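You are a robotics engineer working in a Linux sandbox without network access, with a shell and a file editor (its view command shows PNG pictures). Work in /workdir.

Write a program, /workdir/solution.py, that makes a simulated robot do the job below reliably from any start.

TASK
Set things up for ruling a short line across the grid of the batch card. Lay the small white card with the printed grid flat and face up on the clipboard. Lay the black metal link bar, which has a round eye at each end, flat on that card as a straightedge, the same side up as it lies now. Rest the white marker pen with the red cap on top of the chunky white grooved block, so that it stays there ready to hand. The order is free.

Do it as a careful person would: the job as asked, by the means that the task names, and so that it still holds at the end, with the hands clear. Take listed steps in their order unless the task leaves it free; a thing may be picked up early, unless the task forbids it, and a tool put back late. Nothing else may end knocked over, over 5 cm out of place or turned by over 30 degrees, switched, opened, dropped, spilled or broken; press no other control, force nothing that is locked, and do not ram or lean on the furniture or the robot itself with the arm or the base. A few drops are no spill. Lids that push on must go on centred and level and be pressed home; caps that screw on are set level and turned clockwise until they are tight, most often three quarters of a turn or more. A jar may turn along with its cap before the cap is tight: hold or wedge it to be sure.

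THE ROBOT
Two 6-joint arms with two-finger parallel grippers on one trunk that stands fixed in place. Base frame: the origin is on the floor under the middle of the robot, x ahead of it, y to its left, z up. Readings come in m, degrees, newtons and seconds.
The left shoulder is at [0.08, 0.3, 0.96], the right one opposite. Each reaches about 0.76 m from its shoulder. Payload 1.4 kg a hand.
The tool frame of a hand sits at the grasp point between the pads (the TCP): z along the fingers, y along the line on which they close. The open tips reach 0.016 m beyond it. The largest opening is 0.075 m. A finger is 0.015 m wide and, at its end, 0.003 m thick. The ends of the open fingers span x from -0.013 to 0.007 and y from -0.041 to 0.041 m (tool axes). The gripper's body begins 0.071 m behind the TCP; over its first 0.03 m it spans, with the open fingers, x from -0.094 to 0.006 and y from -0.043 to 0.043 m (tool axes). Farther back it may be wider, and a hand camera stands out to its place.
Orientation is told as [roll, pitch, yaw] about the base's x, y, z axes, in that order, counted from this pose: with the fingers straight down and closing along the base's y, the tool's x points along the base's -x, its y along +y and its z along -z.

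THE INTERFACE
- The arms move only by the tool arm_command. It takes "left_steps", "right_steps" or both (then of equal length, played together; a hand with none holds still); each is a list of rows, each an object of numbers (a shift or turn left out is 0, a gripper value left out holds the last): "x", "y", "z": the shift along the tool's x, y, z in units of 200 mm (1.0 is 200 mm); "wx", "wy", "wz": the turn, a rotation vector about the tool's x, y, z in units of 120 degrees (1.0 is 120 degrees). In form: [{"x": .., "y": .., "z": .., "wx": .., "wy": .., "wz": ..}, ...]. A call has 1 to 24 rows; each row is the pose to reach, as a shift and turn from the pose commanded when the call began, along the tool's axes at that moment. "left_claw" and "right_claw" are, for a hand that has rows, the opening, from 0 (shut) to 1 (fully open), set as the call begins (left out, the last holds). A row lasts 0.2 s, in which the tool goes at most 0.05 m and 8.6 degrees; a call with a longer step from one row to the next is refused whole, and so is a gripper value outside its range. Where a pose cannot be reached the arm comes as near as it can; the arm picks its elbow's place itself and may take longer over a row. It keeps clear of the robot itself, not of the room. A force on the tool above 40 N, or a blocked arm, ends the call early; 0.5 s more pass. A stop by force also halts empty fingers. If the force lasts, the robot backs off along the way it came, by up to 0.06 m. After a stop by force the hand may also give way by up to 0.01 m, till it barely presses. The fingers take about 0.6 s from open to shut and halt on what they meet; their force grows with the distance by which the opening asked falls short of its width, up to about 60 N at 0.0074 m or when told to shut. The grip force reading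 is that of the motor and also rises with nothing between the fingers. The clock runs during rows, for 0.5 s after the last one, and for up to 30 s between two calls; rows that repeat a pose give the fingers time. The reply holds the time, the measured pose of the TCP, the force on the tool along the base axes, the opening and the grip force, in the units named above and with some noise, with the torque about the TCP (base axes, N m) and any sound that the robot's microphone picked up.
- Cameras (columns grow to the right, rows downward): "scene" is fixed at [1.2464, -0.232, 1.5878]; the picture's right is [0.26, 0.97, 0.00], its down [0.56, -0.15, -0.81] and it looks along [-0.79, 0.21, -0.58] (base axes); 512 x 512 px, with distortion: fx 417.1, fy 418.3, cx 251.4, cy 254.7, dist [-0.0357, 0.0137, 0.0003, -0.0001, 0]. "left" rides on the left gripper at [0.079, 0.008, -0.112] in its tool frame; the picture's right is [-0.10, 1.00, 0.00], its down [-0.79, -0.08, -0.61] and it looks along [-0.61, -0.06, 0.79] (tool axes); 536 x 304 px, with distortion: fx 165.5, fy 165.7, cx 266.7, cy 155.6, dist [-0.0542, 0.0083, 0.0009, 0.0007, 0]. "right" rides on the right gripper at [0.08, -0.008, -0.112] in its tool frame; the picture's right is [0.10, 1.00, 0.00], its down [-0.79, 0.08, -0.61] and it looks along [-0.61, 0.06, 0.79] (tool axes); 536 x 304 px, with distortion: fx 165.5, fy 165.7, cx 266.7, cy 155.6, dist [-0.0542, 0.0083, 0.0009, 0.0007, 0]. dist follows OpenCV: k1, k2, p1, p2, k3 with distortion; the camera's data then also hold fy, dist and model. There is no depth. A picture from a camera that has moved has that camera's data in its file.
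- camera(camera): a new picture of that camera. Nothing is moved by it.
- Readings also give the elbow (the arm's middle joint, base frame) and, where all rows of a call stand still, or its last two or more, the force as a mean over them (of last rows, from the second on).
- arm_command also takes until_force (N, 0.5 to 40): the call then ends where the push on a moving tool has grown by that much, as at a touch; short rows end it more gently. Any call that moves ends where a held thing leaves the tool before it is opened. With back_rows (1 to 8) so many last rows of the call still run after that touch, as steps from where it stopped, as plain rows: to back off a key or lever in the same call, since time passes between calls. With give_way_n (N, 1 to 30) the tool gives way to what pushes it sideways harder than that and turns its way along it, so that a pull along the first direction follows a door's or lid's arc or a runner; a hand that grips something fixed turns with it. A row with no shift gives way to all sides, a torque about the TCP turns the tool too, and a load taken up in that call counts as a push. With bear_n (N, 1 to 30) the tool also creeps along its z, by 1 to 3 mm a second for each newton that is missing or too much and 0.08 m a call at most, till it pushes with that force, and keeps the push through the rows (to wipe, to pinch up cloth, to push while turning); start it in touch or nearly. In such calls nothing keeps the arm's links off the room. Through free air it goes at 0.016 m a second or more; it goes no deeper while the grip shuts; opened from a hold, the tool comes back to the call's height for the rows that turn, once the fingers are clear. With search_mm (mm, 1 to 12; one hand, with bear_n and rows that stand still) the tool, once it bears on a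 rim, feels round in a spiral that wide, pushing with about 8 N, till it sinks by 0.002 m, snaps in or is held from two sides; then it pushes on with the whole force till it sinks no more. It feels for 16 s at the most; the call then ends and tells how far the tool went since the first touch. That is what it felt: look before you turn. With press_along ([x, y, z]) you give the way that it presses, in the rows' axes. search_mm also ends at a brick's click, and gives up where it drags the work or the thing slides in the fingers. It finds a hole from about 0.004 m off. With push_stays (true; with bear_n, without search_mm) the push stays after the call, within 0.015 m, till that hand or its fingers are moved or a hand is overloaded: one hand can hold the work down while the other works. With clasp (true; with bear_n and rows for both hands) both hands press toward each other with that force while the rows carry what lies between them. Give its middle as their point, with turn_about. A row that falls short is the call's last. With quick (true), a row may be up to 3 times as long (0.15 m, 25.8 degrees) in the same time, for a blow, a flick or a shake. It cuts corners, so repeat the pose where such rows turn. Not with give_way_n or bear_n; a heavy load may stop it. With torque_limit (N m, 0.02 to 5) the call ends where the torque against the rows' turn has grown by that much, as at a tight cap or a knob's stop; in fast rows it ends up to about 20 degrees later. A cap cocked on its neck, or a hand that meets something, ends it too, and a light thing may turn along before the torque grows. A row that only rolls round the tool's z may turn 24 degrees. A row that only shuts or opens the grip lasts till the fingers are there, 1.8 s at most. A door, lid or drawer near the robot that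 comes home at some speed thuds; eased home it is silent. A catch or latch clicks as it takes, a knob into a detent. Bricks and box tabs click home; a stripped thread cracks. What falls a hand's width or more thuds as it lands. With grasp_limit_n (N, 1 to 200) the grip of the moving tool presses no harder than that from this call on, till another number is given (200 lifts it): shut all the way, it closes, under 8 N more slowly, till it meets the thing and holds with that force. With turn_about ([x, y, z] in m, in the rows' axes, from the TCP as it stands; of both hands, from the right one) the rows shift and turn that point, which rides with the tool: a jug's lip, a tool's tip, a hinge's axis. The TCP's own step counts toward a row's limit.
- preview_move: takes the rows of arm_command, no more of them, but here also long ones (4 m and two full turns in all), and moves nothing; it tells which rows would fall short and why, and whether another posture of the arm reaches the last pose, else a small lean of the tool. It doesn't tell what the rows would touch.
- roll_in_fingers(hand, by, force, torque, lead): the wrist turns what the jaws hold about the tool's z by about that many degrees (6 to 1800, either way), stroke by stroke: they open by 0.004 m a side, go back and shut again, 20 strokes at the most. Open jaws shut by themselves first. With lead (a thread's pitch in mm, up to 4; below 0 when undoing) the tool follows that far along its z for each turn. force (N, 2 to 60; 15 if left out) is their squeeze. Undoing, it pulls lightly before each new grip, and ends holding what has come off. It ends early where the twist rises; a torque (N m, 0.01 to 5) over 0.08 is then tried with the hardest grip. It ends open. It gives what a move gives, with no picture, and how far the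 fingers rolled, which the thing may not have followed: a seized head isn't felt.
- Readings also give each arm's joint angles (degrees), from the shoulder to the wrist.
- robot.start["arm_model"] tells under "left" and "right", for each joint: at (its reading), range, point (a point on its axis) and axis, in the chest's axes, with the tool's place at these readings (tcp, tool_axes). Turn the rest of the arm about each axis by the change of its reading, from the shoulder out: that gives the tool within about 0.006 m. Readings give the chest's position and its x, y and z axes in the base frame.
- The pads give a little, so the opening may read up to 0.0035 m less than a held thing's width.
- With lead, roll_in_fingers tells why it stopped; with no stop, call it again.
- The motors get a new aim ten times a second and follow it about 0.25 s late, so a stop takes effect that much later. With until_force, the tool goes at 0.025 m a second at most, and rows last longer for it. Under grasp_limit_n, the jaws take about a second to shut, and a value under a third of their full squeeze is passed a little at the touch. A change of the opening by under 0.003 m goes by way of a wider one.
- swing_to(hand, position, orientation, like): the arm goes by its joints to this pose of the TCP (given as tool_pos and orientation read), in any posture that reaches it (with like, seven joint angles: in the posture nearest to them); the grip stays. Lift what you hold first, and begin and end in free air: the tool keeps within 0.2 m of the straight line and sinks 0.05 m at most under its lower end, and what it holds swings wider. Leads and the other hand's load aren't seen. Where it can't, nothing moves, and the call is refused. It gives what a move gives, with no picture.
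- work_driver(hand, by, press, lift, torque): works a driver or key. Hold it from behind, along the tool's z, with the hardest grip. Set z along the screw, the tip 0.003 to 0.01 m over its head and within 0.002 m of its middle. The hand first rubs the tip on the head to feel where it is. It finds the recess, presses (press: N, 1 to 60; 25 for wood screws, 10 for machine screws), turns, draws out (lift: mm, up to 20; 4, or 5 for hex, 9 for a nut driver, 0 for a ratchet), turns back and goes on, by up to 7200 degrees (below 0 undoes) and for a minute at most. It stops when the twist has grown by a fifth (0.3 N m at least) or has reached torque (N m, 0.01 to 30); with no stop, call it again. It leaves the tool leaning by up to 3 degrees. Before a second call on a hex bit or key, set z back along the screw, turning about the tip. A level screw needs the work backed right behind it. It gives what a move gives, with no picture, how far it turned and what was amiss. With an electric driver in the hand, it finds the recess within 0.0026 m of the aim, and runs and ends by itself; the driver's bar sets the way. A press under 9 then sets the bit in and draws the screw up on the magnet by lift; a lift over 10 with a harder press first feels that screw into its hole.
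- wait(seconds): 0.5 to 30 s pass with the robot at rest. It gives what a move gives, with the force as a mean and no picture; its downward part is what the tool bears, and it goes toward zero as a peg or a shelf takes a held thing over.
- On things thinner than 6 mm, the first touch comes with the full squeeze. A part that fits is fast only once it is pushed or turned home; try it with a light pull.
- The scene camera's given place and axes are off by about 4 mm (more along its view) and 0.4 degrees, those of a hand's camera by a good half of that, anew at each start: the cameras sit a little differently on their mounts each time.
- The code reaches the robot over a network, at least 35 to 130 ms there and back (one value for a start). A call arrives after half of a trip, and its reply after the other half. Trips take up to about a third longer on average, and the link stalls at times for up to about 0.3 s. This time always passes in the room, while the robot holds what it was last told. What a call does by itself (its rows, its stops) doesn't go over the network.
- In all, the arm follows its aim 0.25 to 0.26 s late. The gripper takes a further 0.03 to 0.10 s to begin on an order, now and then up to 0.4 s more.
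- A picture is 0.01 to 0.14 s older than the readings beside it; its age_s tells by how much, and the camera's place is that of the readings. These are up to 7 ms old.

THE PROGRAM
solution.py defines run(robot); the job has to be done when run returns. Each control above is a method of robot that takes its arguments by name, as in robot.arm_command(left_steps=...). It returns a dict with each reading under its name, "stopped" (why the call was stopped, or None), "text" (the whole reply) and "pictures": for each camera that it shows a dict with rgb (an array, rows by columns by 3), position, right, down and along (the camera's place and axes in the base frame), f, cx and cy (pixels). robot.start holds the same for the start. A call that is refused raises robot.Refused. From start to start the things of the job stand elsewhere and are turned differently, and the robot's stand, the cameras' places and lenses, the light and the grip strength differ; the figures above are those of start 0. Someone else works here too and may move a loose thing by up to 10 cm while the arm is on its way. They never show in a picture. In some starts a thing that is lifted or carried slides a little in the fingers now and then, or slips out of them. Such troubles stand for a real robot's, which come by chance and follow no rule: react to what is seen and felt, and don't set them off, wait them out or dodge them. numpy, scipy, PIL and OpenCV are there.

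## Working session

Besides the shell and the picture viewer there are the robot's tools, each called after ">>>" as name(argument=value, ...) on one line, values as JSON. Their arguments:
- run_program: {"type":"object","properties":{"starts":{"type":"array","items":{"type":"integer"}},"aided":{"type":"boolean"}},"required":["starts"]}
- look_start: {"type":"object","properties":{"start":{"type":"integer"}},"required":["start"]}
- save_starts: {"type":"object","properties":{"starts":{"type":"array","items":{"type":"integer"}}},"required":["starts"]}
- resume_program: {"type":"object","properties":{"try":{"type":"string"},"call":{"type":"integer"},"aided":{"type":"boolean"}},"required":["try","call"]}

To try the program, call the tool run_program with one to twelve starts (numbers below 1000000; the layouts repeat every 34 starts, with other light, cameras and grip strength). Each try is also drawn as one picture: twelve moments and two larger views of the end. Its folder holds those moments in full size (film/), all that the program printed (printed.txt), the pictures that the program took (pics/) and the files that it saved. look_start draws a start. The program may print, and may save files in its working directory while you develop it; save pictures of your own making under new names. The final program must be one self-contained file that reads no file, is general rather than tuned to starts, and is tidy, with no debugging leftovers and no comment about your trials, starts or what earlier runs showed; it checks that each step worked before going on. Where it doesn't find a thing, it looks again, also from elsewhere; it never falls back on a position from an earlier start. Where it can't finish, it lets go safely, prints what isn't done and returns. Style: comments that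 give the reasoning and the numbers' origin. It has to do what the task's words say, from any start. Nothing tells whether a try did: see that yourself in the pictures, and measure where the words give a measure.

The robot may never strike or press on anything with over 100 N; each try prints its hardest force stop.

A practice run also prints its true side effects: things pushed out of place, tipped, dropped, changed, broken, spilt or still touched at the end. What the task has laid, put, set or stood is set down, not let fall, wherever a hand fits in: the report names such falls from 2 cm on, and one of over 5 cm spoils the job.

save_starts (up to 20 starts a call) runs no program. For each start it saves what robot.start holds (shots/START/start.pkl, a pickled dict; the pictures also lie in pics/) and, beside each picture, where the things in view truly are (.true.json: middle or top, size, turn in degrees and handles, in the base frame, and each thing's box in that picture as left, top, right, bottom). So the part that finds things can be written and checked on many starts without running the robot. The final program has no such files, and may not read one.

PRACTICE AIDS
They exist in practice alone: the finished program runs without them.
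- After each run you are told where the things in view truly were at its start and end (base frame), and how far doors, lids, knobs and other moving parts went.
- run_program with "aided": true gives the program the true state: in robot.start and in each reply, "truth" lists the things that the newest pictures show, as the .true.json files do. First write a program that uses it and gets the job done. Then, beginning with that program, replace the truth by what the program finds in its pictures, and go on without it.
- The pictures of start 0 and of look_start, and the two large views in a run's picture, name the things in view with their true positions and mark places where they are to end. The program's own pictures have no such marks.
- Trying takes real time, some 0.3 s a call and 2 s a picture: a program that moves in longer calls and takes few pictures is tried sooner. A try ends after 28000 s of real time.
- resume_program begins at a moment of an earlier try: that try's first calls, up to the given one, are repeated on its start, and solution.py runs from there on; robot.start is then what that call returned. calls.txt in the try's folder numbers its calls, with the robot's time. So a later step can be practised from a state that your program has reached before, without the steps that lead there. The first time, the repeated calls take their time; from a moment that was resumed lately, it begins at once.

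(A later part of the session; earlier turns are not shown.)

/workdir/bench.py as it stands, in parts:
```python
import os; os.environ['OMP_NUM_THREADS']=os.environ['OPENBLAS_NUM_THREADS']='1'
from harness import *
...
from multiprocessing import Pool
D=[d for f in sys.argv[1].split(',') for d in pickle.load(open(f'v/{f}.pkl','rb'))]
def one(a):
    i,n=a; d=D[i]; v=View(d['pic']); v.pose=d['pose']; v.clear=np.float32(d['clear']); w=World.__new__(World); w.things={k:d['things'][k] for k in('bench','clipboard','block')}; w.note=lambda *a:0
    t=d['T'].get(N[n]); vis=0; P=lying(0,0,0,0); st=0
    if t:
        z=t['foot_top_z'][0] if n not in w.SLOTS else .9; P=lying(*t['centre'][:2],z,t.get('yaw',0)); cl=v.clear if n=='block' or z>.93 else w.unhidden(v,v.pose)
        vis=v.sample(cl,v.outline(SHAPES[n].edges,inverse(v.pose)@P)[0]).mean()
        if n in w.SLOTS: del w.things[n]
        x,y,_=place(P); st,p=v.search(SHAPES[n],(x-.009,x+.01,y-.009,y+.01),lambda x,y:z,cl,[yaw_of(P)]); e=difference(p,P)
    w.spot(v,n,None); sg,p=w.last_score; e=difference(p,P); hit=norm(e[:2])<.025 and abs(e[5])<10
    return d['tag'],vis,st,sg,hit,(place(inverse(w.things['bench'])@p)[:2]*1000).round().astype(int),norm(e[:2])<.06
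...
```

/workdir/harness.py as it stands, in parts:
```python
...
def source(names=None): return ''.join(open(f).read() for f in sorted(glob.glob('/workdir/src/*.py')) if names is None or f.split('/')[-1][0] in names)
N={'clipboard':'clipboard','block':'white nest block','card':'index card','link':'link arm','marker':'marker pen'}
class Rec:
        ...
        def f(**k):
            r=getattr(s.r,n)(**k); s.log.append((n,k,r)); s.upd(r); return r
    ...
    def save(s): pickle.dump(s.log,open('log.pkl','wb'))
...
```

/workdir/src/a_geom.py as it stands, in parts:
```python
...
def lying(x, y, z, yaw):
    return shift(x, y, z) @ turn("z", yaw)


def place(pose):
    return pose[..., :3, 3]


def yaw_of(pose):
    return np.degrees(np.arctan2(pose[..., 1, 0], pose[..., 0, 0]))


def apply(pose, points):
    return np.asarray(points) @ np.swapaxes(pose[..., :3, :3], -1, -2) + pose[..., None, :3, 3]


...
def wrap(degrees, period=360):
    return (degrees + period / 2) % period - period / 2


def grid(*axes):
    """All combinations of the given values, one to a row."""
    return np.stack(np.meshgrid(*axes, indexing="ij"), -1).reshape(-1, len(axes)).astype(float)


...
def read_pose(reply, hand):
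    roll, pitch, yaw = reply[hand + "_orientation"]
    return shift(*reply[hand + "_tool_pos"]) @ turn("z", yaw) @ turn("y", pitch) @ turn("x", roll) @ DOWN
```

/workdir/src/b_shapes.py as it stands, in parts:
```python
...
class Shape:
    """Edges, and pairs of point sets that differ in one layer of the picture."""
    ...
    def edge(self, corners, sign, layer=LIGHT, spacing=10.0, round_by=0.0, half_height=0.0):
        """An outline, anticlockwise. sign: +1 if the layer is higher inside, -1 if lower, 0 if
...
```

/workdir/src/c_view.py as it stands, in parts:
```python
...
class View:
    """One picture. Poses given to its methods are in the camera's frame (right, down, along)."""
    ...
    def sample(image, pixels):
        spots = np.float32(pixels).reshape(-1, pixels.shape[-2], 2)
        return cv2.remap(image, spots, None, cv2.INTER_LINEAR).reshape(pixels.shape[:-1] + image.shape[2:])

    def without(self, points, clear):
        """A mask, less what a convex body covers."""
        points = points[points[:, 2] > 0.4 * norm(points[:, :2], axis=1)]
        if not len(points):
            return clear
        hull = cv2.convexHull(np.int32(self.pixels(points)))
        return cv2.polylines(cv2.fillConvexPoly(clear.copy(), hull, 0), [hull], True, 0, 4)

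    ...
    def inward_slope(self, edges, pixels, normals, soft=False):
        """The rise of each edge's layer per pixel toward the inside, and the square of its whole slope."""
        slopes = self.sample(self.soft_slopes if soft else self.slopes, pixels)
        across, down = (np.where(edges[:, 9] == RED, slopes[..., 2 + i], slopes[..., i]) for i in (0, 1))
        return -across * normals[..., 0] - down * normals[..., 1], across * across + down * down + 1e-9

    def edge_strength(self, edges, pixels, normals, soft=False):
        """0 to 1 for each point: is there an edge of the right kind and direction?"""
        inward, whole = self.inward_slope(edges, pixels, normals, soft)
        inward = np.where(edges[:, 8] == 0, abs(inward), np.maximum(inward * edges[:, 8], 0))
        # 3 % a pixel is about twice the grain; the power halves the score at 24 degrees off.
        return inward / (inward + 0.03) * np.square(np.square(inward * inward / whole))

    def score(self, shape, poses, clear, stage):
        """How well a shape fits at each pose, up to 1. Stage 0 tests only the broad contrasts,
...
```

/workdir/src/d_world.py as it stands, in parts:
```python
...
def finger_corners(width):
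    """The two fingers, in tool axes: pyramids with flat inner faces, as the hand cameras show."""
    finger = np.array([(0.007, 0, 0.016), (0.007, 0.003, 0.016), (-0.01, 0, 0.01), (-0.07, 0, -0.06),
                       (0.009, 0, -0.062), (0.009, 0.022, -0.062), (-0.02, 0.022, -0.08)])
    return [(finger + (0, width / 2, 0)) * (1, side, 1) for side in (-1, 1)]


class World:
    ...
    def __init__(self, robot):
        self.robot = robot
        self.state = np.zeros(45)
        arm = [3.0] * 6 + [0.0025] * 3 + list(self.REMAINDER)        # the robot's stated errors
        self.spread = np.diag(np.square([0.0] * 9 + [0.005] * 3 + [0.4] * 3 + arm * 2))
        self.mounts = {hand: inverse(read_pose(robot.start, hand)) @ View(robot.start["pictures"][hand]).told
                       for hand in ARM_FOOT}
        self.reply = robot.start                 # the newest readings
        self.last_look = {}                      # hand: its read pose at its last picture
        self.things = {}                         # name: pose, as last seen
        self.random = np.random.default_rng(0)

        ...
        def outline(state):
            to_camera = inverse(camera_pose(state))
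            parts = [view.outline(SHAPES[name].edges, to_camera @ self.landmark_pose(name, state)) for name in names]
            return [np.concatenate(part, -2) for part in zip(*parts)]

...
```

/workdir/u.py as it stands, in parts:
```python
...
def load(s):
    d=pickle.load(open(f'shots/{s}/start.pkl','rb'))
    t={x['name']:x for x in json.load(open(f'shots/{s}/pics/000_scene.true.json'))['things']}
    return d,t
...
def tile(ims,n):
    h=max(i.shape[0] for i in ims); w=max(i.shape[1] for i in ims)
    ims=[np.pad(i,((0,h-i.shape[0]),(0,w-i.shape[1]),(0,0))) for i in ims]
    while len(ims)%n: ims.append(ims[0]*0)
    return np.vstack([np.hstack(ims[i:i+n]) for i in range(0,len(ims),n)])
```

```bash
cd /workdir && cat > sm.sh <<'E'
#!/bin/bash
# sm.sh rundir from to [pattern]: compact log
awk -v a=${2:-0} -v b=${3:-9999} '{ if (match($0,/^  \[[0-9]+\]/)) n=substr($0,4,RLENGTH-4)+0; if (n>=a && n<=b) print (match($0,/^  \[/)?"":n" ") $0 }' runs/$1/out.txt | grep -E "${4:-.}" | sed -E 's/ +/ /g; s/\[ /[/g; s/ \]/]/g; s/([0-9])\.[0-9]?([] ])/\1\2/g; s/lay_(rod|card)\///; s/(fit [0-9.]+) .*/\1/; s/ tilt 0 z [0-9.]+//' | cut -c1-220
E
chmod +x sm.sh; for s in 2 3 7 8; do echo == $s; ./sm.sh 011_start$s 60 999 'link|^[0-9]+ pick|stop' | head -24; done
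```

```text
== 2
106 spot link ok 0.84 [720 365 900] -157 err [-11 8] -2
110 pick marker 0 final_places [6 -0 16] 0 42.0
137 spot link ok 0.83 [732 362 900] -155 err [0 5] 0
137 pick link 4 final_places [11 -3 18] -15 48.0
139 spot link NO 0.69 [760 364 900] -147 err [28 7] 8
141 spot link ok 0.82 [729 363 900] -155 err [-3 6] 0
141 pick link 3 final_places [11 -1 17] -10 48.0
143 spot link NO 0.68 [758 363 900] -148 err [26 6] 7
145 spot link ok 0.82 [730 363 900] -155 err [-2 6] 0
145 pick link 4 final_places [11 -1 17] -10 48.0
147 spot link NO 0.68 [761 365 900] -146 err [29 8] 9
149 spot link ok 0.82 [730 363 900] -155 err [-1 6] -0
149 pick link 4 final_places [11 -3 18] -15 48.0
151 spot link NO 0.67 [761 382 900] 52 err [29 25] -153
153 spot link ok 0.83 [729 362 900] -155 err [-3 5] 0
153 pick link 3 final_places [11 -1 17] -10 48.0
155 spot link NO 0.67 [758 364 900] -148 err [26 7] 7
157 spot link ok 0.82 [730 363 900] -155 err [-2 6] 0
157 pick link 4 final_places [11 -1 17] -10 48.0
159 spot link NO 0.69 [758 364 900] -147 err [26 7] 8
161 spot link ok 0.82 [730 363 900] -155 err [-1 6] -0
161 pick link 4 final_places [11 -3 18] -15 48.0
163 spot link NO 0.67 [754 364 900] -147 err [22 7] 8
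165 spot link ok 0.82 [729 362 900] -154 err [-3 5] 1
== 3
66 spot link ok 0.89 [627 420 900] 175 err [0 -0] 0
74 pick marker 0 final_places [3 -0 17] 0 18.0
102 spot link ok 0.88 [626 421 900] 176 err [-0 0] 1
102 pick link 0 final_places [9 -0 17] 0 33.0
104 TRUE link=[0.705, 0.378, 0.907] y173 t0
104 spot link NO 0.65 [666 393 900] 18 err [-38 15] -155
106 spot link NO 0.61 [743 376 900] -4 err [38 -1] -177
108 spot link ok 0.78 [703 379 900] 173 err [-1 1] -0
108 pick link 0 final_places [11 -0 15] 0 48.0
110 spot link NO 0.65 [740 379 900] 146 err [35 1] -27
112 spot link NO 0.66 [718 381 900] 166 err [13 3] -7
114 spot link ok 0.92 [704 379 900] 173 err [-0 1] -0
114 pick link 0 final_places [11 -0 15] 0 48.0
116 spot link NO 0.64 [729 369 900] -178 err [24 -8] 9
118 spot link NO 0.67 [717 381 900] 166 err [12 3] -7
120 spot link ok 0.92 [706 379 900] 173 err [1 1] -0
120 pick link 0 final_places [11 -0 15] 0 48.0
122 spot link NO 0.64 [725 369 900] -179 err [20 -8] 8
124 spot link NO 0.68 [719 378 900] 177 err [14 0] 4
126 spot link ok 0.93 [707 379 900] 173 err [2 1] 0
126 pick link 0 final_places [11 -0 15] 0 48.0
128 spot link NO 0.64 [726 369 900] -179 err [21 -8] 8
130 spot link NO 0.69 [739 372 900] -8 err [34 -5] 179
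132 spot link ok 0.93 [707 379 900] 173 err [2 1] 0
== 7
93 spot link ok 0.84 [729 369 900] -175 err [3 -3] -0
97 pick marker 1 final_places [14 -1 18] -10 39.0
101 pick marker 0 final_places [13 -1 18] -10 36.0
126 spot link ok 0.71 [732 372 900] -177 err [6 -0] -2
126 pick link 4 final_places [11 -0 15] 0 51.0
128 spot link NO 0.60 [705 365 900] -4 err [-20 -7] 171
130 spot link ok 0.72 [730 371 900] -175 err [4 -1] -0
130 pick link 3 final_places [11 -0 15] 0 51.0
132 spot link NO 0.61 [701 366 900] 0 err [-24 -6] 175
134 spot link NO 0.70 [729 375 900] -167 err [3 2] 8
136 spot link ok 0.87 [731 370 900] -176 err [5 -2] -1
136 pick link 3 final_places [11 -0 15] 0 51.0
138 spot link NO 0.57 [703 370 900] 3 err [-22 -2] 178
140 spot link ok 0.71 [732 371 900] -176 err [6 -1] -1
140 pick link 3 final_places [11 -0 15] 0 51.0
142 spot link NO 0.59 [756 381 900] 168 err [30 8] -17
144 spot link ok 0.70 [731 374 900] -168 err [5 1] 7
144 pick link 4 final_places [11 -0 15] 0 51.0
146 spot link NO 0.60 [707 371 900] 3 err [-18 -1] 178
148 spot link NO 0.64 [753 362 900] -170 err [27 -10] 5
150 spot link ok 0.88 [731 370 900] -176 err [5 -2] -1
150 pick link 3 final_places [11 -0 15] 0 51.0
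152 spot link NO 0.59 [739 401 900] -15 err [13 28] 160
154 spot link NO 0.69 [732 369 900] -175 err [6 -3] 0
== 8
74 spot link NO 0.67 [712 330 900] 5 err [59 -17] -0
76 spot link ok 0.88 [654 341 900] 5 err [1 -6] 0
80 pick marker 3 final_places [-45 0 17] 0 30.0
84 pick marker 3 final_places [-45 0 17] 0 33.0
88 pick marker 3 final_places [-45 0 17] 0 30.0
92 pick marker 3 final_places [-45 0 17] 0 33.0
96 pick marker 0 final_places [-18 0 16] 0 39.0
100 pick marker 3 final_places [-45 0 17] 0 33.0
104 pick marker 3 final_places [-45 0 17] 0 33.0
 [134] 219s set_down/grip n4 [563 174 1042] lead [27 -7 -40] 12 F [-8 1 -6] w 27 0 stopped in row 1 (left hand): the force on the tool passed its limit at 40 N (the readings are from after the stop); the commanded pose i
 [136] 221s set_down/nudge n7 [541 173 1098] lead [38 -9 -35] 12 F [-4 0 -4] w 30 0 stops so far: 1, the hardest at 40 N
 [137] 225s look_at/travel/move n15 [593 122 1080] lead [36 -9 -55] 12 F [-5 3 -2] w 74 0 stops so far: 1, the hardest at 40 N
 [139] 231s look_at/travel/move n21 [595 123 1084] lead [34 -9 -58] 13 F [0 0 0] w 74 0 stops so far: 1, the hardest at 40 N
 [142] 241s look_at/travel/move n39 [594 136 1084] lead [35 -5 -58] 13 F [-5 1 -3] w 74 0 stops so far: 1, the hardest at 40 N
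 [145] 248s other_views/travel/move n28 [282 343 989] lead [19 -13 19] 13 F [1 -1 1] w 74 0 stops so far: 1, the hardest at 40 N
 [147] 255s look_at/travel/move n22 [460 123 1019] lead [27 -13 -23] 12 F [-4 3 -2] w 74 0 stops so far: 1, the hardest at 40 N
148 pick marker 3 final_places [-19 -3 18] 20 51.0
 [149] 259s pick_up/travel/move n12 [481 107 1001] lead [18 -9 -33] 12 F [-1 1 2] w 53 0 stops so far: 1, the hardest at 40 N
 [151] 261s pick_up/settle/nudge n5 [513 94 965] lead [12 -8 -36] 13 F [-6 4 -1] w 53 0 stops so far: 1, the hardest at 40 N
 [152] 262s pick_up/settle/nudge n1 [511 94 963] lead [8 -7 -33] 13 F [3 -2 1] w 53 0 stops so far: 1, the hardest at 40 N
 [153] 263s pick_up/settle/nudge n1 [507 95 957] lead [8 -7 -28] 12 F [6 -2 1] w 53 0 stops so far: 1, the hardest at 40 N
 [154] 263s pick_up/settle/nudge n1 [507 96 961] lead [9 -8 -28] 12 F [2 0 -1] w 53 0 stops so far: 1, the hardest at 40 N
 [155] 264s pick_up/touch_down n2 [508 95 959] lead [7 -7 -29] 11 F [7 -3 0] w 53 0 stops so far: 1, the hardest at 40 N
 [156] 265s pick_up/touch_down n1 [508 95 958] lead [7 -8 -33] 12 F [1 -1 0] w 53 0 stops so far: 1, the hardest at 40 N
```

```bash
cd /workdir && grep -F '[134]' runs/011_start8/out.txt | cut -c1-900; ./sm.sh 011_start8 76 135 'spot|pick |TRUE|set_down|grip' | cut -c1-130
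```

```text
  [134] 219s lay_rod/set_down/grip n4 [ 563.6  174.4 1042.3] lead [ 27.5  -7.6 -40. ] 12.8 F [-8  1 -6] w 27.5 0.1 stopped in row 1 (left hand): the force on the tool passed its limit at 40 N (the readings are from after the stop); the commanded pose is now the measured one stops so far: 1, the hardest at 40 N stopped in row 1 (left hand): the force on the tool passed its limit at 40 N (the readings are from after the stop); the commanded pose is now the measured one
76 spot link ok 0.88 [654 341 900] 5 err [1 -6] 0
78 spot marker ok 0.87 [621 295 900] 0 err [1 -4] 0
80 spot marker ok 0.88 [622 295 900] -0 err [2 -4] -0
80 pick marker 3 final_places [-45 0 17] 0 30.0
82 spot marker NO 0.53 [651 290 900] 175 err [31 -9] 175
84 spot marker ok 0.88 [622 295 900] 0 err [2 -4] 0
84 pick marker 3 final_places [-45 0 17] 0 33.0
86 spot marker NO 0.57 [634 290 900] 179 err [14 -9] 179
88 spot marker ok 0.89 [620 296 900] 0 err [-0 -3] 0
88 pick marker 3 final_places [-45 0 17] 0 30.0
90 spot marker NO 0.53 [646 274 900] 159 err [26 -25] 159
92 TRUE block=[0.633, 0.211, 0.935] y-1 t0
92 spot marker ok 0.87 [622 295 900] 0 err [2 -4] 0
92 pick marker 3 final_places [-45 0 17] 0 33.0
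94 spot marker ok 0.73 [599 295 900] 179 err [-20 -4] 179
96 spot marker ok 0.81 [599 294 900] -0 err [-20 -5] -0
96 pick marker 0 final_places [-18 0 16] 0 39.0
98 spot marker NO 0.46 [655 266 900] 32 err [35 -33] 32
100 spot marker ok 0.88 [621 295 900] -0 err [1 -4] -0
100 pick marker 3 final_places [-45 0 17] 0 33.0
102 spot marker NO 0.54 [649 289 900] 175 err [29 -10] 175
104 spot marker ok 0.88 [624 295 900] -0 err [4 -4] -0
104 pick marker 3 final_places [-45 0 17] 0 33.0
106 spot marker ok 0.73 [630 295 900] 0 err [10 -4] 0
 [115] 190s pick_up/grip n4 [591 295 917] lead [-2 0 -12] 1 F [-1 1 3] w 15 30 
 [117] 195s set_down/travel/move n8 [589 184 1006] lead [1 -0 -1] 0 F [7 -3 2] w 15 29 
118 TRUE marker=[0.626, 0.182, 1.026] y-1 t3
118 spot block ok 0.70 [635 186 900] -132 err [2 -24] -131
 [119] 200s set_down/travel/move n21 [457 168 1008] lead [3 1 -3] 0 F [-6 2 -1] w 15 31 
120 TRUE marker=[0.478, 0.184, 0.994] y48 t7
120 spot block ok 0.70 [679 61 900] 121 err [46 -149] 122
 [122] 208s set_down/travel/move n30 [550 170 1000] lead [5 -0 4] 1 F [7 -2 3] w 15 30 
123 TRUE marker=[0.564, 0.147, 0.999] y-59 t9
123 spot block NO 0.57 [670 74 900] -37 err [37 -136] -36
 [124] 210s set_down/settle/nudge n2 [566 168 998] lead [3 2 -4] 0 F [-3 -1 1] w 15 30 
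 [125] 211s set_down/settle/nudge n1 [569 167 1007] lead [-0 6 -22] 3 F [-4 0 3] w 15 31 
 [126] 212s set_down/settle/nudge n2 [564 169 985] lead [2 7 -17] 2 F [4 -1 8] w 15 30 
 [127] 212s set_down/settle/nudge n1 [574 168 1008] lead [-7 10 -40] 6 F [-12 1 4] w 15 30 
 [128] 214s set_down/touch_down n10 [575 169 973] lead [71 -10 0] 2 F [0 -1 2] w 15 30 left hand out of reach, approached as far a
 [129] 214s set_down/touch_down n1 [576 169 960] lead [72 -12 8] 3 F [3 -1 1] w 15 31 
 [130] 215s set_down/touch_down n1 [588 167 973] lead [60 -11 -9] 1 F [4 0 5] w 15 30 
 [131] 216s set_down/touch_down n1 [602 164 1007] lead [45 -9 -46] 8 F [-6 1 6] w 15 30 
 [132] 218s set_down/ease_off n7 [579 171 1064] lead [11 -5 -60] 17 F [3 -1 7] w 15 30 
133 TRUE marker=[0.554, 0.155, 0.966] y-59 t14
 [134] 219s set_down/grip n4 [563 174 1042] lead [27 -7 -40] 12 F [-8 1 -6] w 27 0 stopped in row 1 (left hand): the force on the 
135 TRUE marker=[0.556, 0.151, 0.955] y-47 t43
```

```bash
cd /workdir && cat > ov.py <<'E'
# ov.py run:call[:name] ... : pictures with the registered landmarks (green), finds (yellow) and truth (magenta)
import os
from harness import *
exec(source('abcd'))
from u import save,tile
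ims=[]; C={}; K=float(os.environ.get('K',1))
for a in sys.argv[1:]:
    r,cs=a.split(':'); L=C.setdefault(r,pickle.load(open(f'runs/{r}/log.pkl','rb')))
    for c in cs.split(','):
        n,k,rep=L[int(c)]; p=rep['pictures'][k['camera']]; v=View(p); im=cv2.resize(np.asarray(p['rgb']),None,fx=K,fy=K,interpolation=cv2.INTER_CUBIC)
        def dr(name,pose,col):
            for q in v.outline(SHAPES[name].edges,inverse(k['pose'])@pose)[0]: cv2.circle(im,tuple(np.int32((q+.5)*K).tolist()),1,col,-1)
        if not os.environ.get('RAW'):
            for m in('bench','clipboard','block'):
                if m in k['things']: dr(m,k['things'][m],(0,255,0))
            for m,sc,P in k['finds']: dr(m,P,(255,255,0))
        if k['camera']!='scene': im=np.ascontiguousarray(im[::-1,::-1])
        else: im=cv2.resize(im[int(200*K):int(440*K),:int(460*K)],(int(536*K),int(304*K)))
        cv2.putText(im,f'{r}:{c}',(3,14),0,.5,(255,255,0),1); ims.append(im)
save('v/a.png',tile(ims,int(os.environ.get('W',3))))
E
python3 ov.py 011_start8:74,82,86 011_start2:137,139 011_start7:126,128 011_start3:110,112
```

```text
(no output)
```

View /workdir/v/a.png

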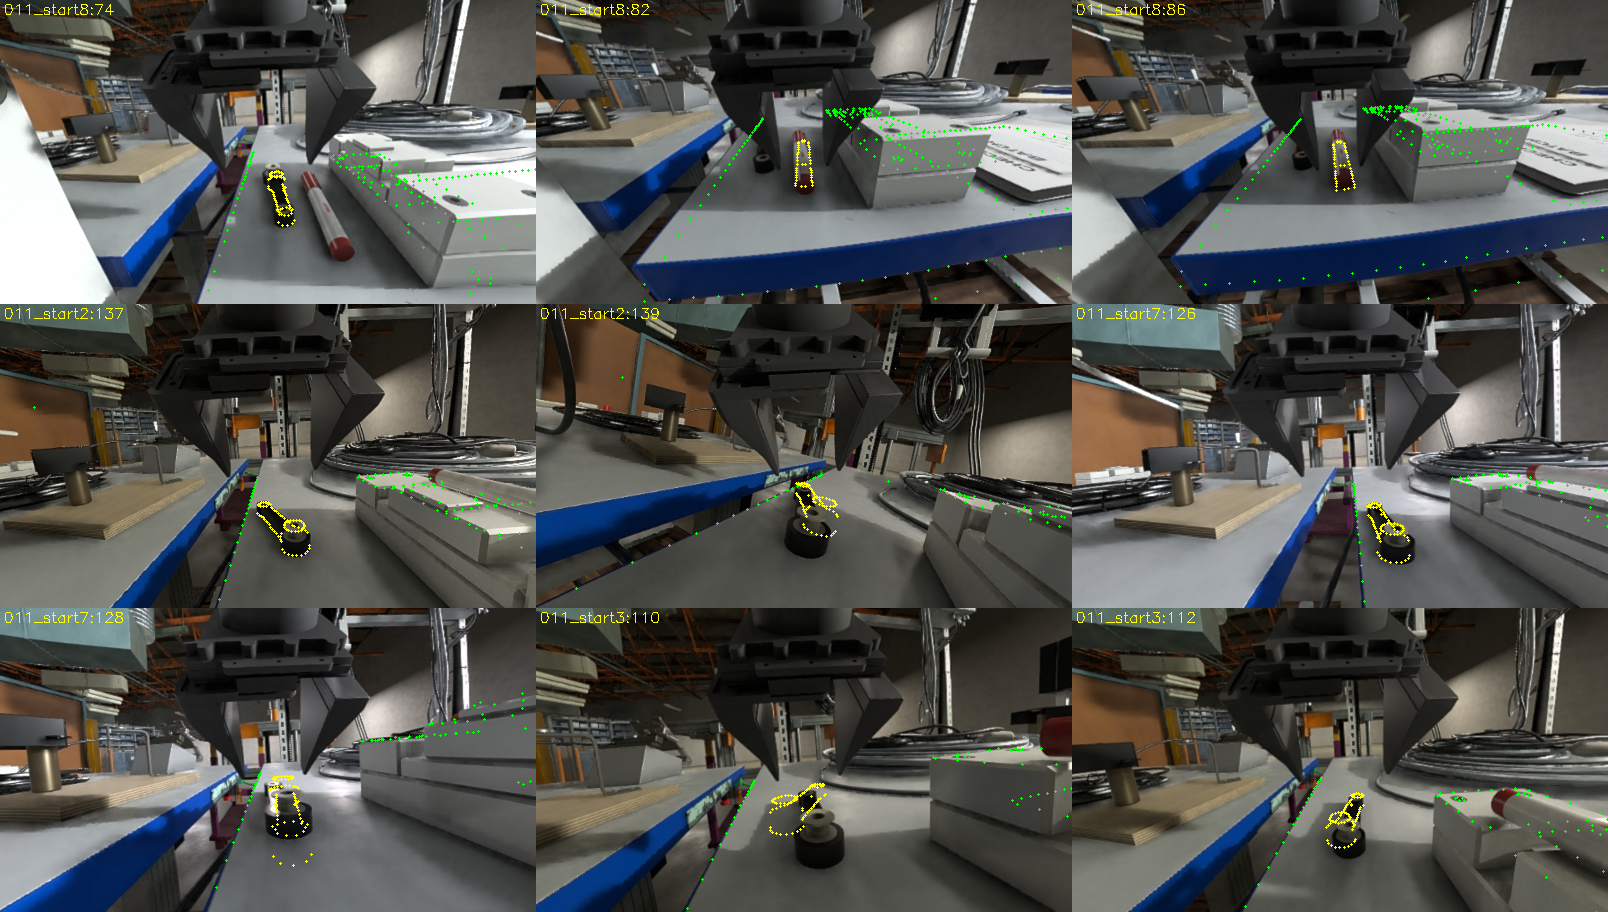

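```bash
cd /workdir && cat > mkds2.py <<'E'
# mkds2.py name rundirs... : all pictures of aided runs with their registered poses
from harness import *
exec(source('abcd'))
D=[]
for r in sys.argv[2:]:
    L=pickle.load(open(f'{r}/log.pkl','rb')); st=L[0][2]; T={t['name']:t for t in st['truth']}
    mounts={h:inverse(read_pose(st,h))@View(st['pictures'][h]).told for h in ARM_FOOT}; last=st
    for i,(n,k,rep) in enumerate(L):
        T.update({t['name']:t for t in rep.get('truth',[])})
        if n=='arm_command': last=rep
        if n=='camera' and 'block' in k['things'] and k['fit']>.35:
            c=k['camera']; p=rep['pictures'][c]; v=View(p)
            if c!='scene':
                body=[(x,s*y,z) for s in(-1,1) for x,y,z in((0.008,0.046,-0.058),(-0.02,0.06,-0.085),(-0.05,0.06,-0.12))]
                for part in finger_corners(k['width'])+[body]: v.clear=v.without(apply(inverse(mounts[c]),part),v.clear)
            if abs(wrap(yaw_of(k['things']['block'])-T[N['block']]['yaw']))>10: break
            D.append(dict(tag=f"{r.split('start')[1]}.{i}",cam=c,pic=p,pose=k['pose'],clear=v.clear>0,things=k['things'],T=dict(T),finds=[f[0] for f in k['finds']],width=k['width'],mount=mounts.get(c)))
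pickle.dump(D,open(f'v/{sys.argv[1]}.pkl','wb')); print(len(D))
E
python3 mkds2.py ds1 runs/010_start0 runs/011_start*
cat > zoom.py <<'E'
import os
from harness import *
exec(source('abcd'))
from u import save,tile
D={d['tag']:d for f in sys.argv[1].split(',') for d in pickle.load(open(f'v/{f}.pkl','rb'))}; ims=[]
n=sys.argv[2]
for tag in sys.argv[3:]:
    d=D[tag]; v=View(d['pic']); v.pose=d['pose']; v.clear=np.float32(d['clear']); t=d['T'][N[n]]; z=t['foot_top_z'][0]
    P=lying(*t['centre'][:2],z,t['yaw']); G=grid(np.arange(-.01,.0101,.001),np.arange(-.01,.0101,.001),0,[-2,-1,0,1,2])+[*place(P),t['yaw']]
    sc=v.score(SHAPES[n],inverse(v.pose)@lying(*G.T),v.clear,2); p=lying(*G[sc.argmax()])
    uv=v.outline(SHAPES[n].edges,inverse(v.pose)@p)[0]; c=(uv.max(0)+uv.min(0))/2; k=300/np.ptp(uv,axis=0).max()*(-1 if d['cam']!='scene' else 1)
    M=np.array([[k,0,190-k*c[0]],[0,k,190-k*c[1]]]); im=cv2.warpAffine(np.asarray(d['pic']['rgb']),M,(380,380),flags=cv2.INTER_CUBIC); im=np.uint8(255*(im/255)**.6)
    for q in uv: cv2.circle(im,tuple(np.int32(M@[*q,1]).tolist()),1,(0,255,0),-1)
    cv2.putText(im,f'{tag} {sc.max():.2f} {place(p-P)[:2]*1000}',(3,14),0,.5,(255,255,0),1); ims.append(im)
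save('v/a.png',tile(ims,4))
E
python3 zoom.py ds1 link 2.139 7.128 3.110 2.137 0.67 0.73 3.66 0.96; grep -ho "stopped in row.*" runs/00*/out.txt | sed 's/[0-9.]\+/N/g' | cut -c1-260 | sort | uniq -c | head
```

```text
437
      1 stopped in row N (right hand): the force on the tool changed by as much as was asked; the commanded pose now lies on the row's line, as far along as the tool got ["stopped in row N (right hand): the force on the tool changed by as much as was asked; the comman
```

View /workdir/v/a.png

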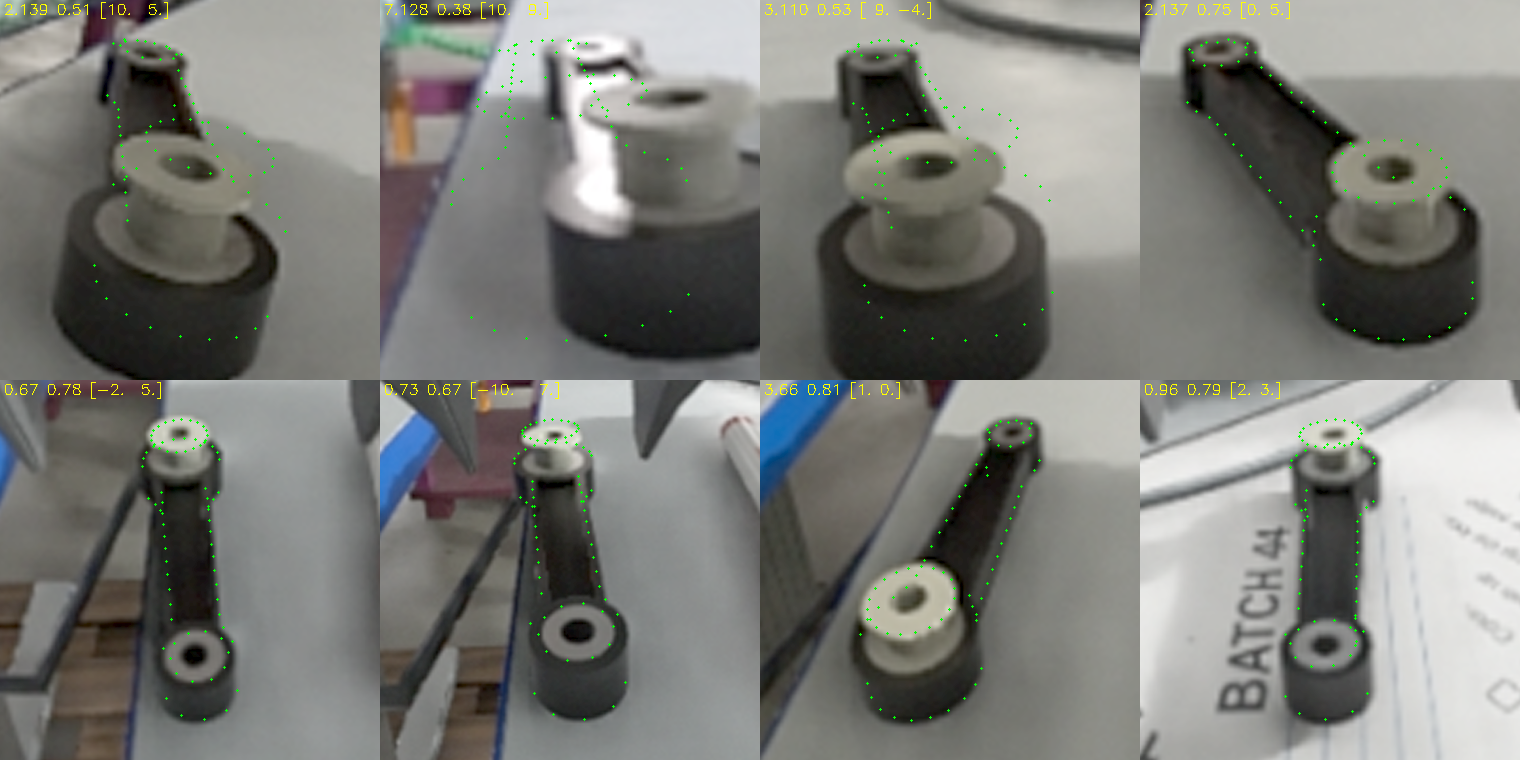

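```bash
cd /workdir && cat > fitl.py <<'E'
import os; os.environ['OMP_NUM_THREADS']=os.environ['OPENBLAS_NUM_THREADS']='1'
from harness import *
exec(source('abcd'))
D=pickle.load(open('v/ds1.pkl','rb'))
print(D[0]['T']['link arm'],D[0]['T']['black link arm bush'],D[0]['T']['marker pen'])
def link(p):
    s=Shape(55)
    s.edge(arc(p['sx'],p['sr'],7,60,300),-1,spacing=4,half_height=7); s.edge(arc(43,p['br'],7,-130,130),-1,spacing=4,half_height=7)
    s.edge([(-38,-p['w0'],p['sz']),(27,-p['w1'],p['sz'])],-1,spacing=5,half_height=p['sh']); s.edge([(27,p['w1'],p['sz']),(-38,p['w0'],p['sz'])],-1,spacing=5,half_height=p['sh'])
    s.edge(arc(43,p['fr'],p['fz']),1,spacing=4); s.edge(arc(p['sx'],p['rr'],14),1,spacing=4); s.edge(arc(43,p['Rr'],14),1,spacing=5)
    s.edge(arc(43,p['hr'],p['hz']),-1); s.edge(arc(p['sx'],p['h2'],14),-1)
    for x,r in((43,p['br2']),(p['sx'],p['sr2'])): s.edge([(x,0,1),(x,0,13),(x,0,1)],-1,spacing=4,round_by=r)
    return s
p=dict(sx=-48.5,sr=11,br=16,w0=9,w1=10,sz=7,sh=4,fr=11.5,fz=25.5,rr=8.5,Rr=12,hr=4,hz=26,h2=3.5,br2=16,sr2=11)
V=[]; seen=set()
for d in D:
    if 'link' in d['finds'] and d['cam']=='left':
        key=(d['tag'].split('.')[0],*np.round(place(d['pose'])/.025))
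        if key in seen: continue
        seen.add(key); v=View(d['pic']); t=d['T']['link arm']; V.append([v,np.float32(d['clear']),inverse(d['pose']),np.array([*t['centre'][:2],t['centre'][2]-.007,t['yaw']]),d['tag']])
print(len(V)); X0=[v[3].copy() for v in V]
def sc(s,v,G):
    px,n=v[0].outline(s.edges,v[2]@lying(*G.T)); return (v[0].edge_strength(s.edges,px,n)*np.minimum(abs(v[0].inward_slope(s.edges,px,n)[0]),.4)**.5*v[0].sample(v[1],px)).mean(-1)
for it in range(6):
    s=link(p)
    for v in V:
        G=v[3]+(grid(np.arange(-.012,.0121,.001),np.arange(-.008,.0081,.001),[-.002,0,.002],[-1,0,1]) if it==0 else grid(*[np.arange(-2,3)*.0005]*3,[-.3,0,.3])); v[3]=G[sc(s,v,G).argmax()]
    for k in p:
        c=[p[k]+e for e in(-.75,-.25,0,.25,.75)]; p[k]=c[np.argmax([sum(sc(S,v,v[3][None])[0] for v in V) for S in[link({**p,k:x}) for x in c]])]
    if it>3: print(p)
E=np.array([v[3]-x for v,x in zip(V,X0)])*[1e3,1e3,1e3,1]; print(E.mean(0),E.std(0))
E
time python3 fitl.py; python3 zoom.py ds1 marker 8.82 8.94 8.80 0.100 0.123 3.74 7.99 0.4
```

```text
{'name': 'link arm', 'centre': [0.605, 0.343, 0.907], 'size': [0.119, 0.032, 0.014], 'yaw': 4.0, 'tilt': 0, 'foot_top_z': [0.9, 0.914]} {'name': 'black link arm bush', 'centre': [0.648, 0.346, 0.92], 'moves': 'slides', 'axis': [0.0, 0.0, -1.0], 'now': 0.0, 'shut_open': [0.0, 0.01]} {'name': 'marker pen', 'centre': [0.615, 0.266, 0.909], 'size': [0.135, 0.02, 0.018], 'yaw': 173.0, 'tilt': 0, 'foot_top_z': [0.9, 0.918]}
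37
{'sx': -48.5, 'sr': 11.25, 'br': 16.5, 'w0': 7.75, 'w1': 10.75, 'sz': 7.0, 'sh': 6.5, 'fr': 12.0, 'fz': 25.25, 'rr': 8.5, 'Rr': 12, 'hr': 4.25, 'hz': 25.25, 'h2': 3.25, 'br2': 16, 'sr2': 10.75}
{'sx': -48.5, 'sr': 11.25, 'br': 16.5, 'w0': 7.75, 'w1': 10.75, 'sz': 7.0, 'sh': 6.5, 'fr': 12.0, 'fz': 25.25, 'rr': 8.5, 'Rr': 12, 'hr': 4.25, 'hz': 25.25, 'h2': 3.25, 'br2': 16, 'sr2': 10.75}
[-1.   0.7  1.4 -0. ] [5.4 3.4 2.2 0.5]
real	0m10.414s
user	0m9.210s
sys	0m0.950s
Traceback (most recent call last):
  File "/workdir/zoom.py", line 8, in <module>
    d=D[tag]; v=View(d['pic']); v.pose=d['pose']; v.clear=np.float32(d['clear']); t=d['T'][N[n]]; z=t['foot_top_z'][0]
      ~^^^^^
KeyError: '8.82'
```

View /workdir/v/a.png

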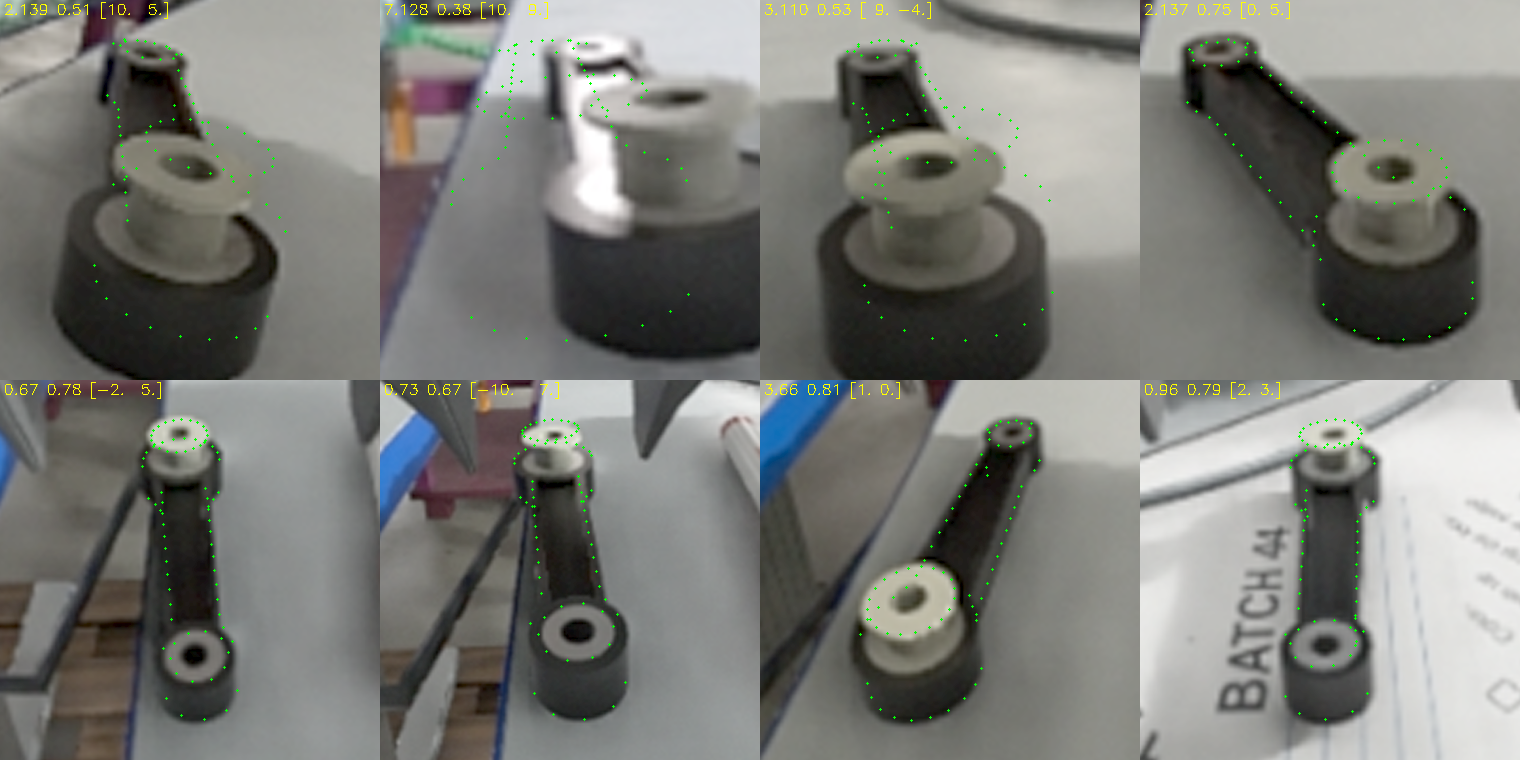

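```bash
cd /workdir && for d in runs/01[01]_*; do echo -n "${d##*start}: "; grep -E "look (left|right) fit 0.[0-3]" $d/out.txt | awk '{printf "%s%s ",$1,$5}'; echo; done; sed -i "s/ and k\['fit'\]>.35//" mkds2.py; python3 mkds2.py ds1 runs/010_start0 runs/011_start*;  python3 zoom.py ds1 marker 8.82 8.94 8.80 0.100 0.123 3.74 7.99 8.106
```

```text
0: [32]0.38 
1: [110]0.31 [114]0.35 [122]0.26 [124]0.26 
2: 
3: 
4: [131]0.39 
5: [15]0.37 [31]0.36 [35]0.35 [50]0.34 [63]0.35 [81]0.20 [87]0.38 [89]0.39 
6: [106]0.36 
7: [43]0.37 
8: [54]0.12 [56]0.39 [69]0.21 [74]0.30 [82]0.19 [86]0.19 [90]0.18 [96]0.31 [98]0.16 [102]0.23 [118]0.20 [123]0.38 [133]0.08 [135]0.12 [138]0.33 [140]0.23 [143]0.35 
453
```

View /workdir/v/a.png

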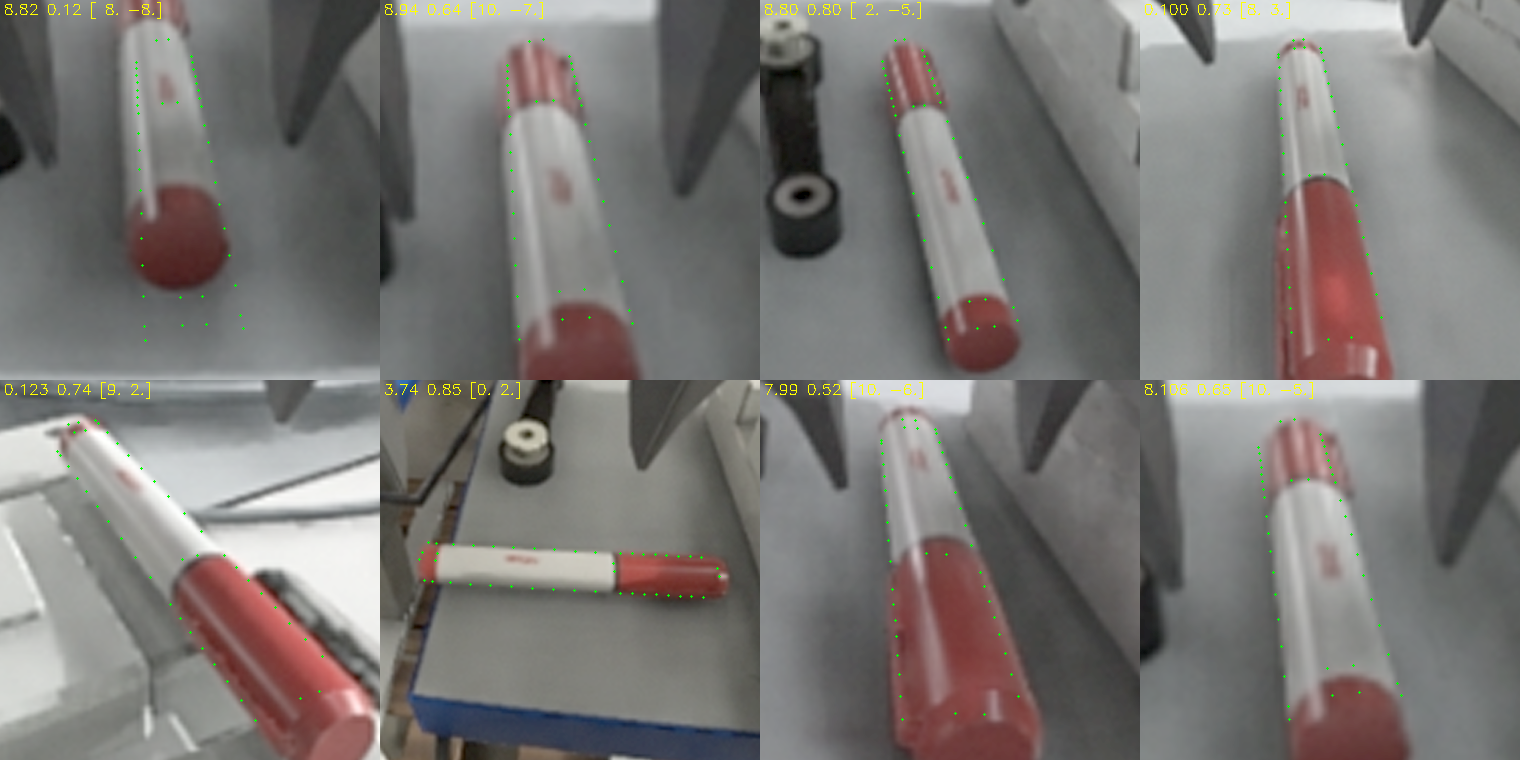

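```bash
cd /workdir && grep -E "look" runs/011_start8/out.txt | sed -n '17,34p' | sed 's/  */ /g'; python3 ov.py 011_start8:54,56,69,118 011_start5:81,63 011_start1:110,122 011_start6:106
```

```text
 [32] look right fit 0.54 [ 0.9 -0.5 -0.2 0.4 -0. -0.3]
 [34] look right fit 0.50 [ 2. -0.6 1.8 0.4 -0.1 -0.3]
 [40] look right fit 0.49 [ 2.3 -0.4 1.9 0.5 -0.1 -0.3]
 [43] look right fit 0.55 [ 1.6 -0.4 0. 0.3 -0. -0.2]
 [47] look right fit 0.53 [ 3.2 -3.6 1.5 -0.2 -0.1 0.3]
 [50] look right fit 0.58 [ 3.3 -3.6 2.2 -0.4 -0.2 0.3]
 [52] look right fit 0.61 [ 3. -3.4 2.1 -0.4 -0.2 0.4]
 [54] look right fit 0.12 [ 1.3 -1.5 0.9 -0.2 -0.1 0.2]
 [56] look right fit 0.39 [ 6.9 -0.3 1.1 -0.1 -0. 0.1]
 [58] 90s look_at/travel/move n13 [533.6 28. 990.7] lead [-0.2 0.6 9.6] 1.2 F [-3 -3 -3] w 74.9 0.0 
 [59] look right fit 0.54 [-2.1 0.2 -0. -0.3 -0.3 0.3]
 [61] 100s look_at/travel/move n19 [ 522.6 203.7 1035.2] lead [ 1.2 0.4 -5.2] 0.2 F [0 0 2] w 75.1 0.0 
 [62] look left fit 0.56 [-3.1 0.7 -2.5 -0.1 -0.3 -0. ]
 [63] 105s look_at/travel/move n18 [ 523.5 204.7 1002.6] lead [ 0.3 -0.6 -2.5] 0.6 F [5 0 4] w 75.1 0.1 
 [64] look left fit 0.57 [-2.4 1.2 -1.6 -0. -0.2 -0.1]
 [66] 113s look_at/travel/move n32 [524.9 222.3 997.9] lead [-0.9 1.8 2.3] 0.7 F [8 0 2] w 75.1 0.1 
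 [67] look left fit 0.54 [-2.1 -0.5 0.1 -0.2 -0.3 0. ]
 [68] 118s look_at/travel/move n20 [ 549.1 45.9 1002. ] lead [-0.8 -0.1 -2. ] 0.9 F [-10 6 -4] w 75.1 0.0 
```

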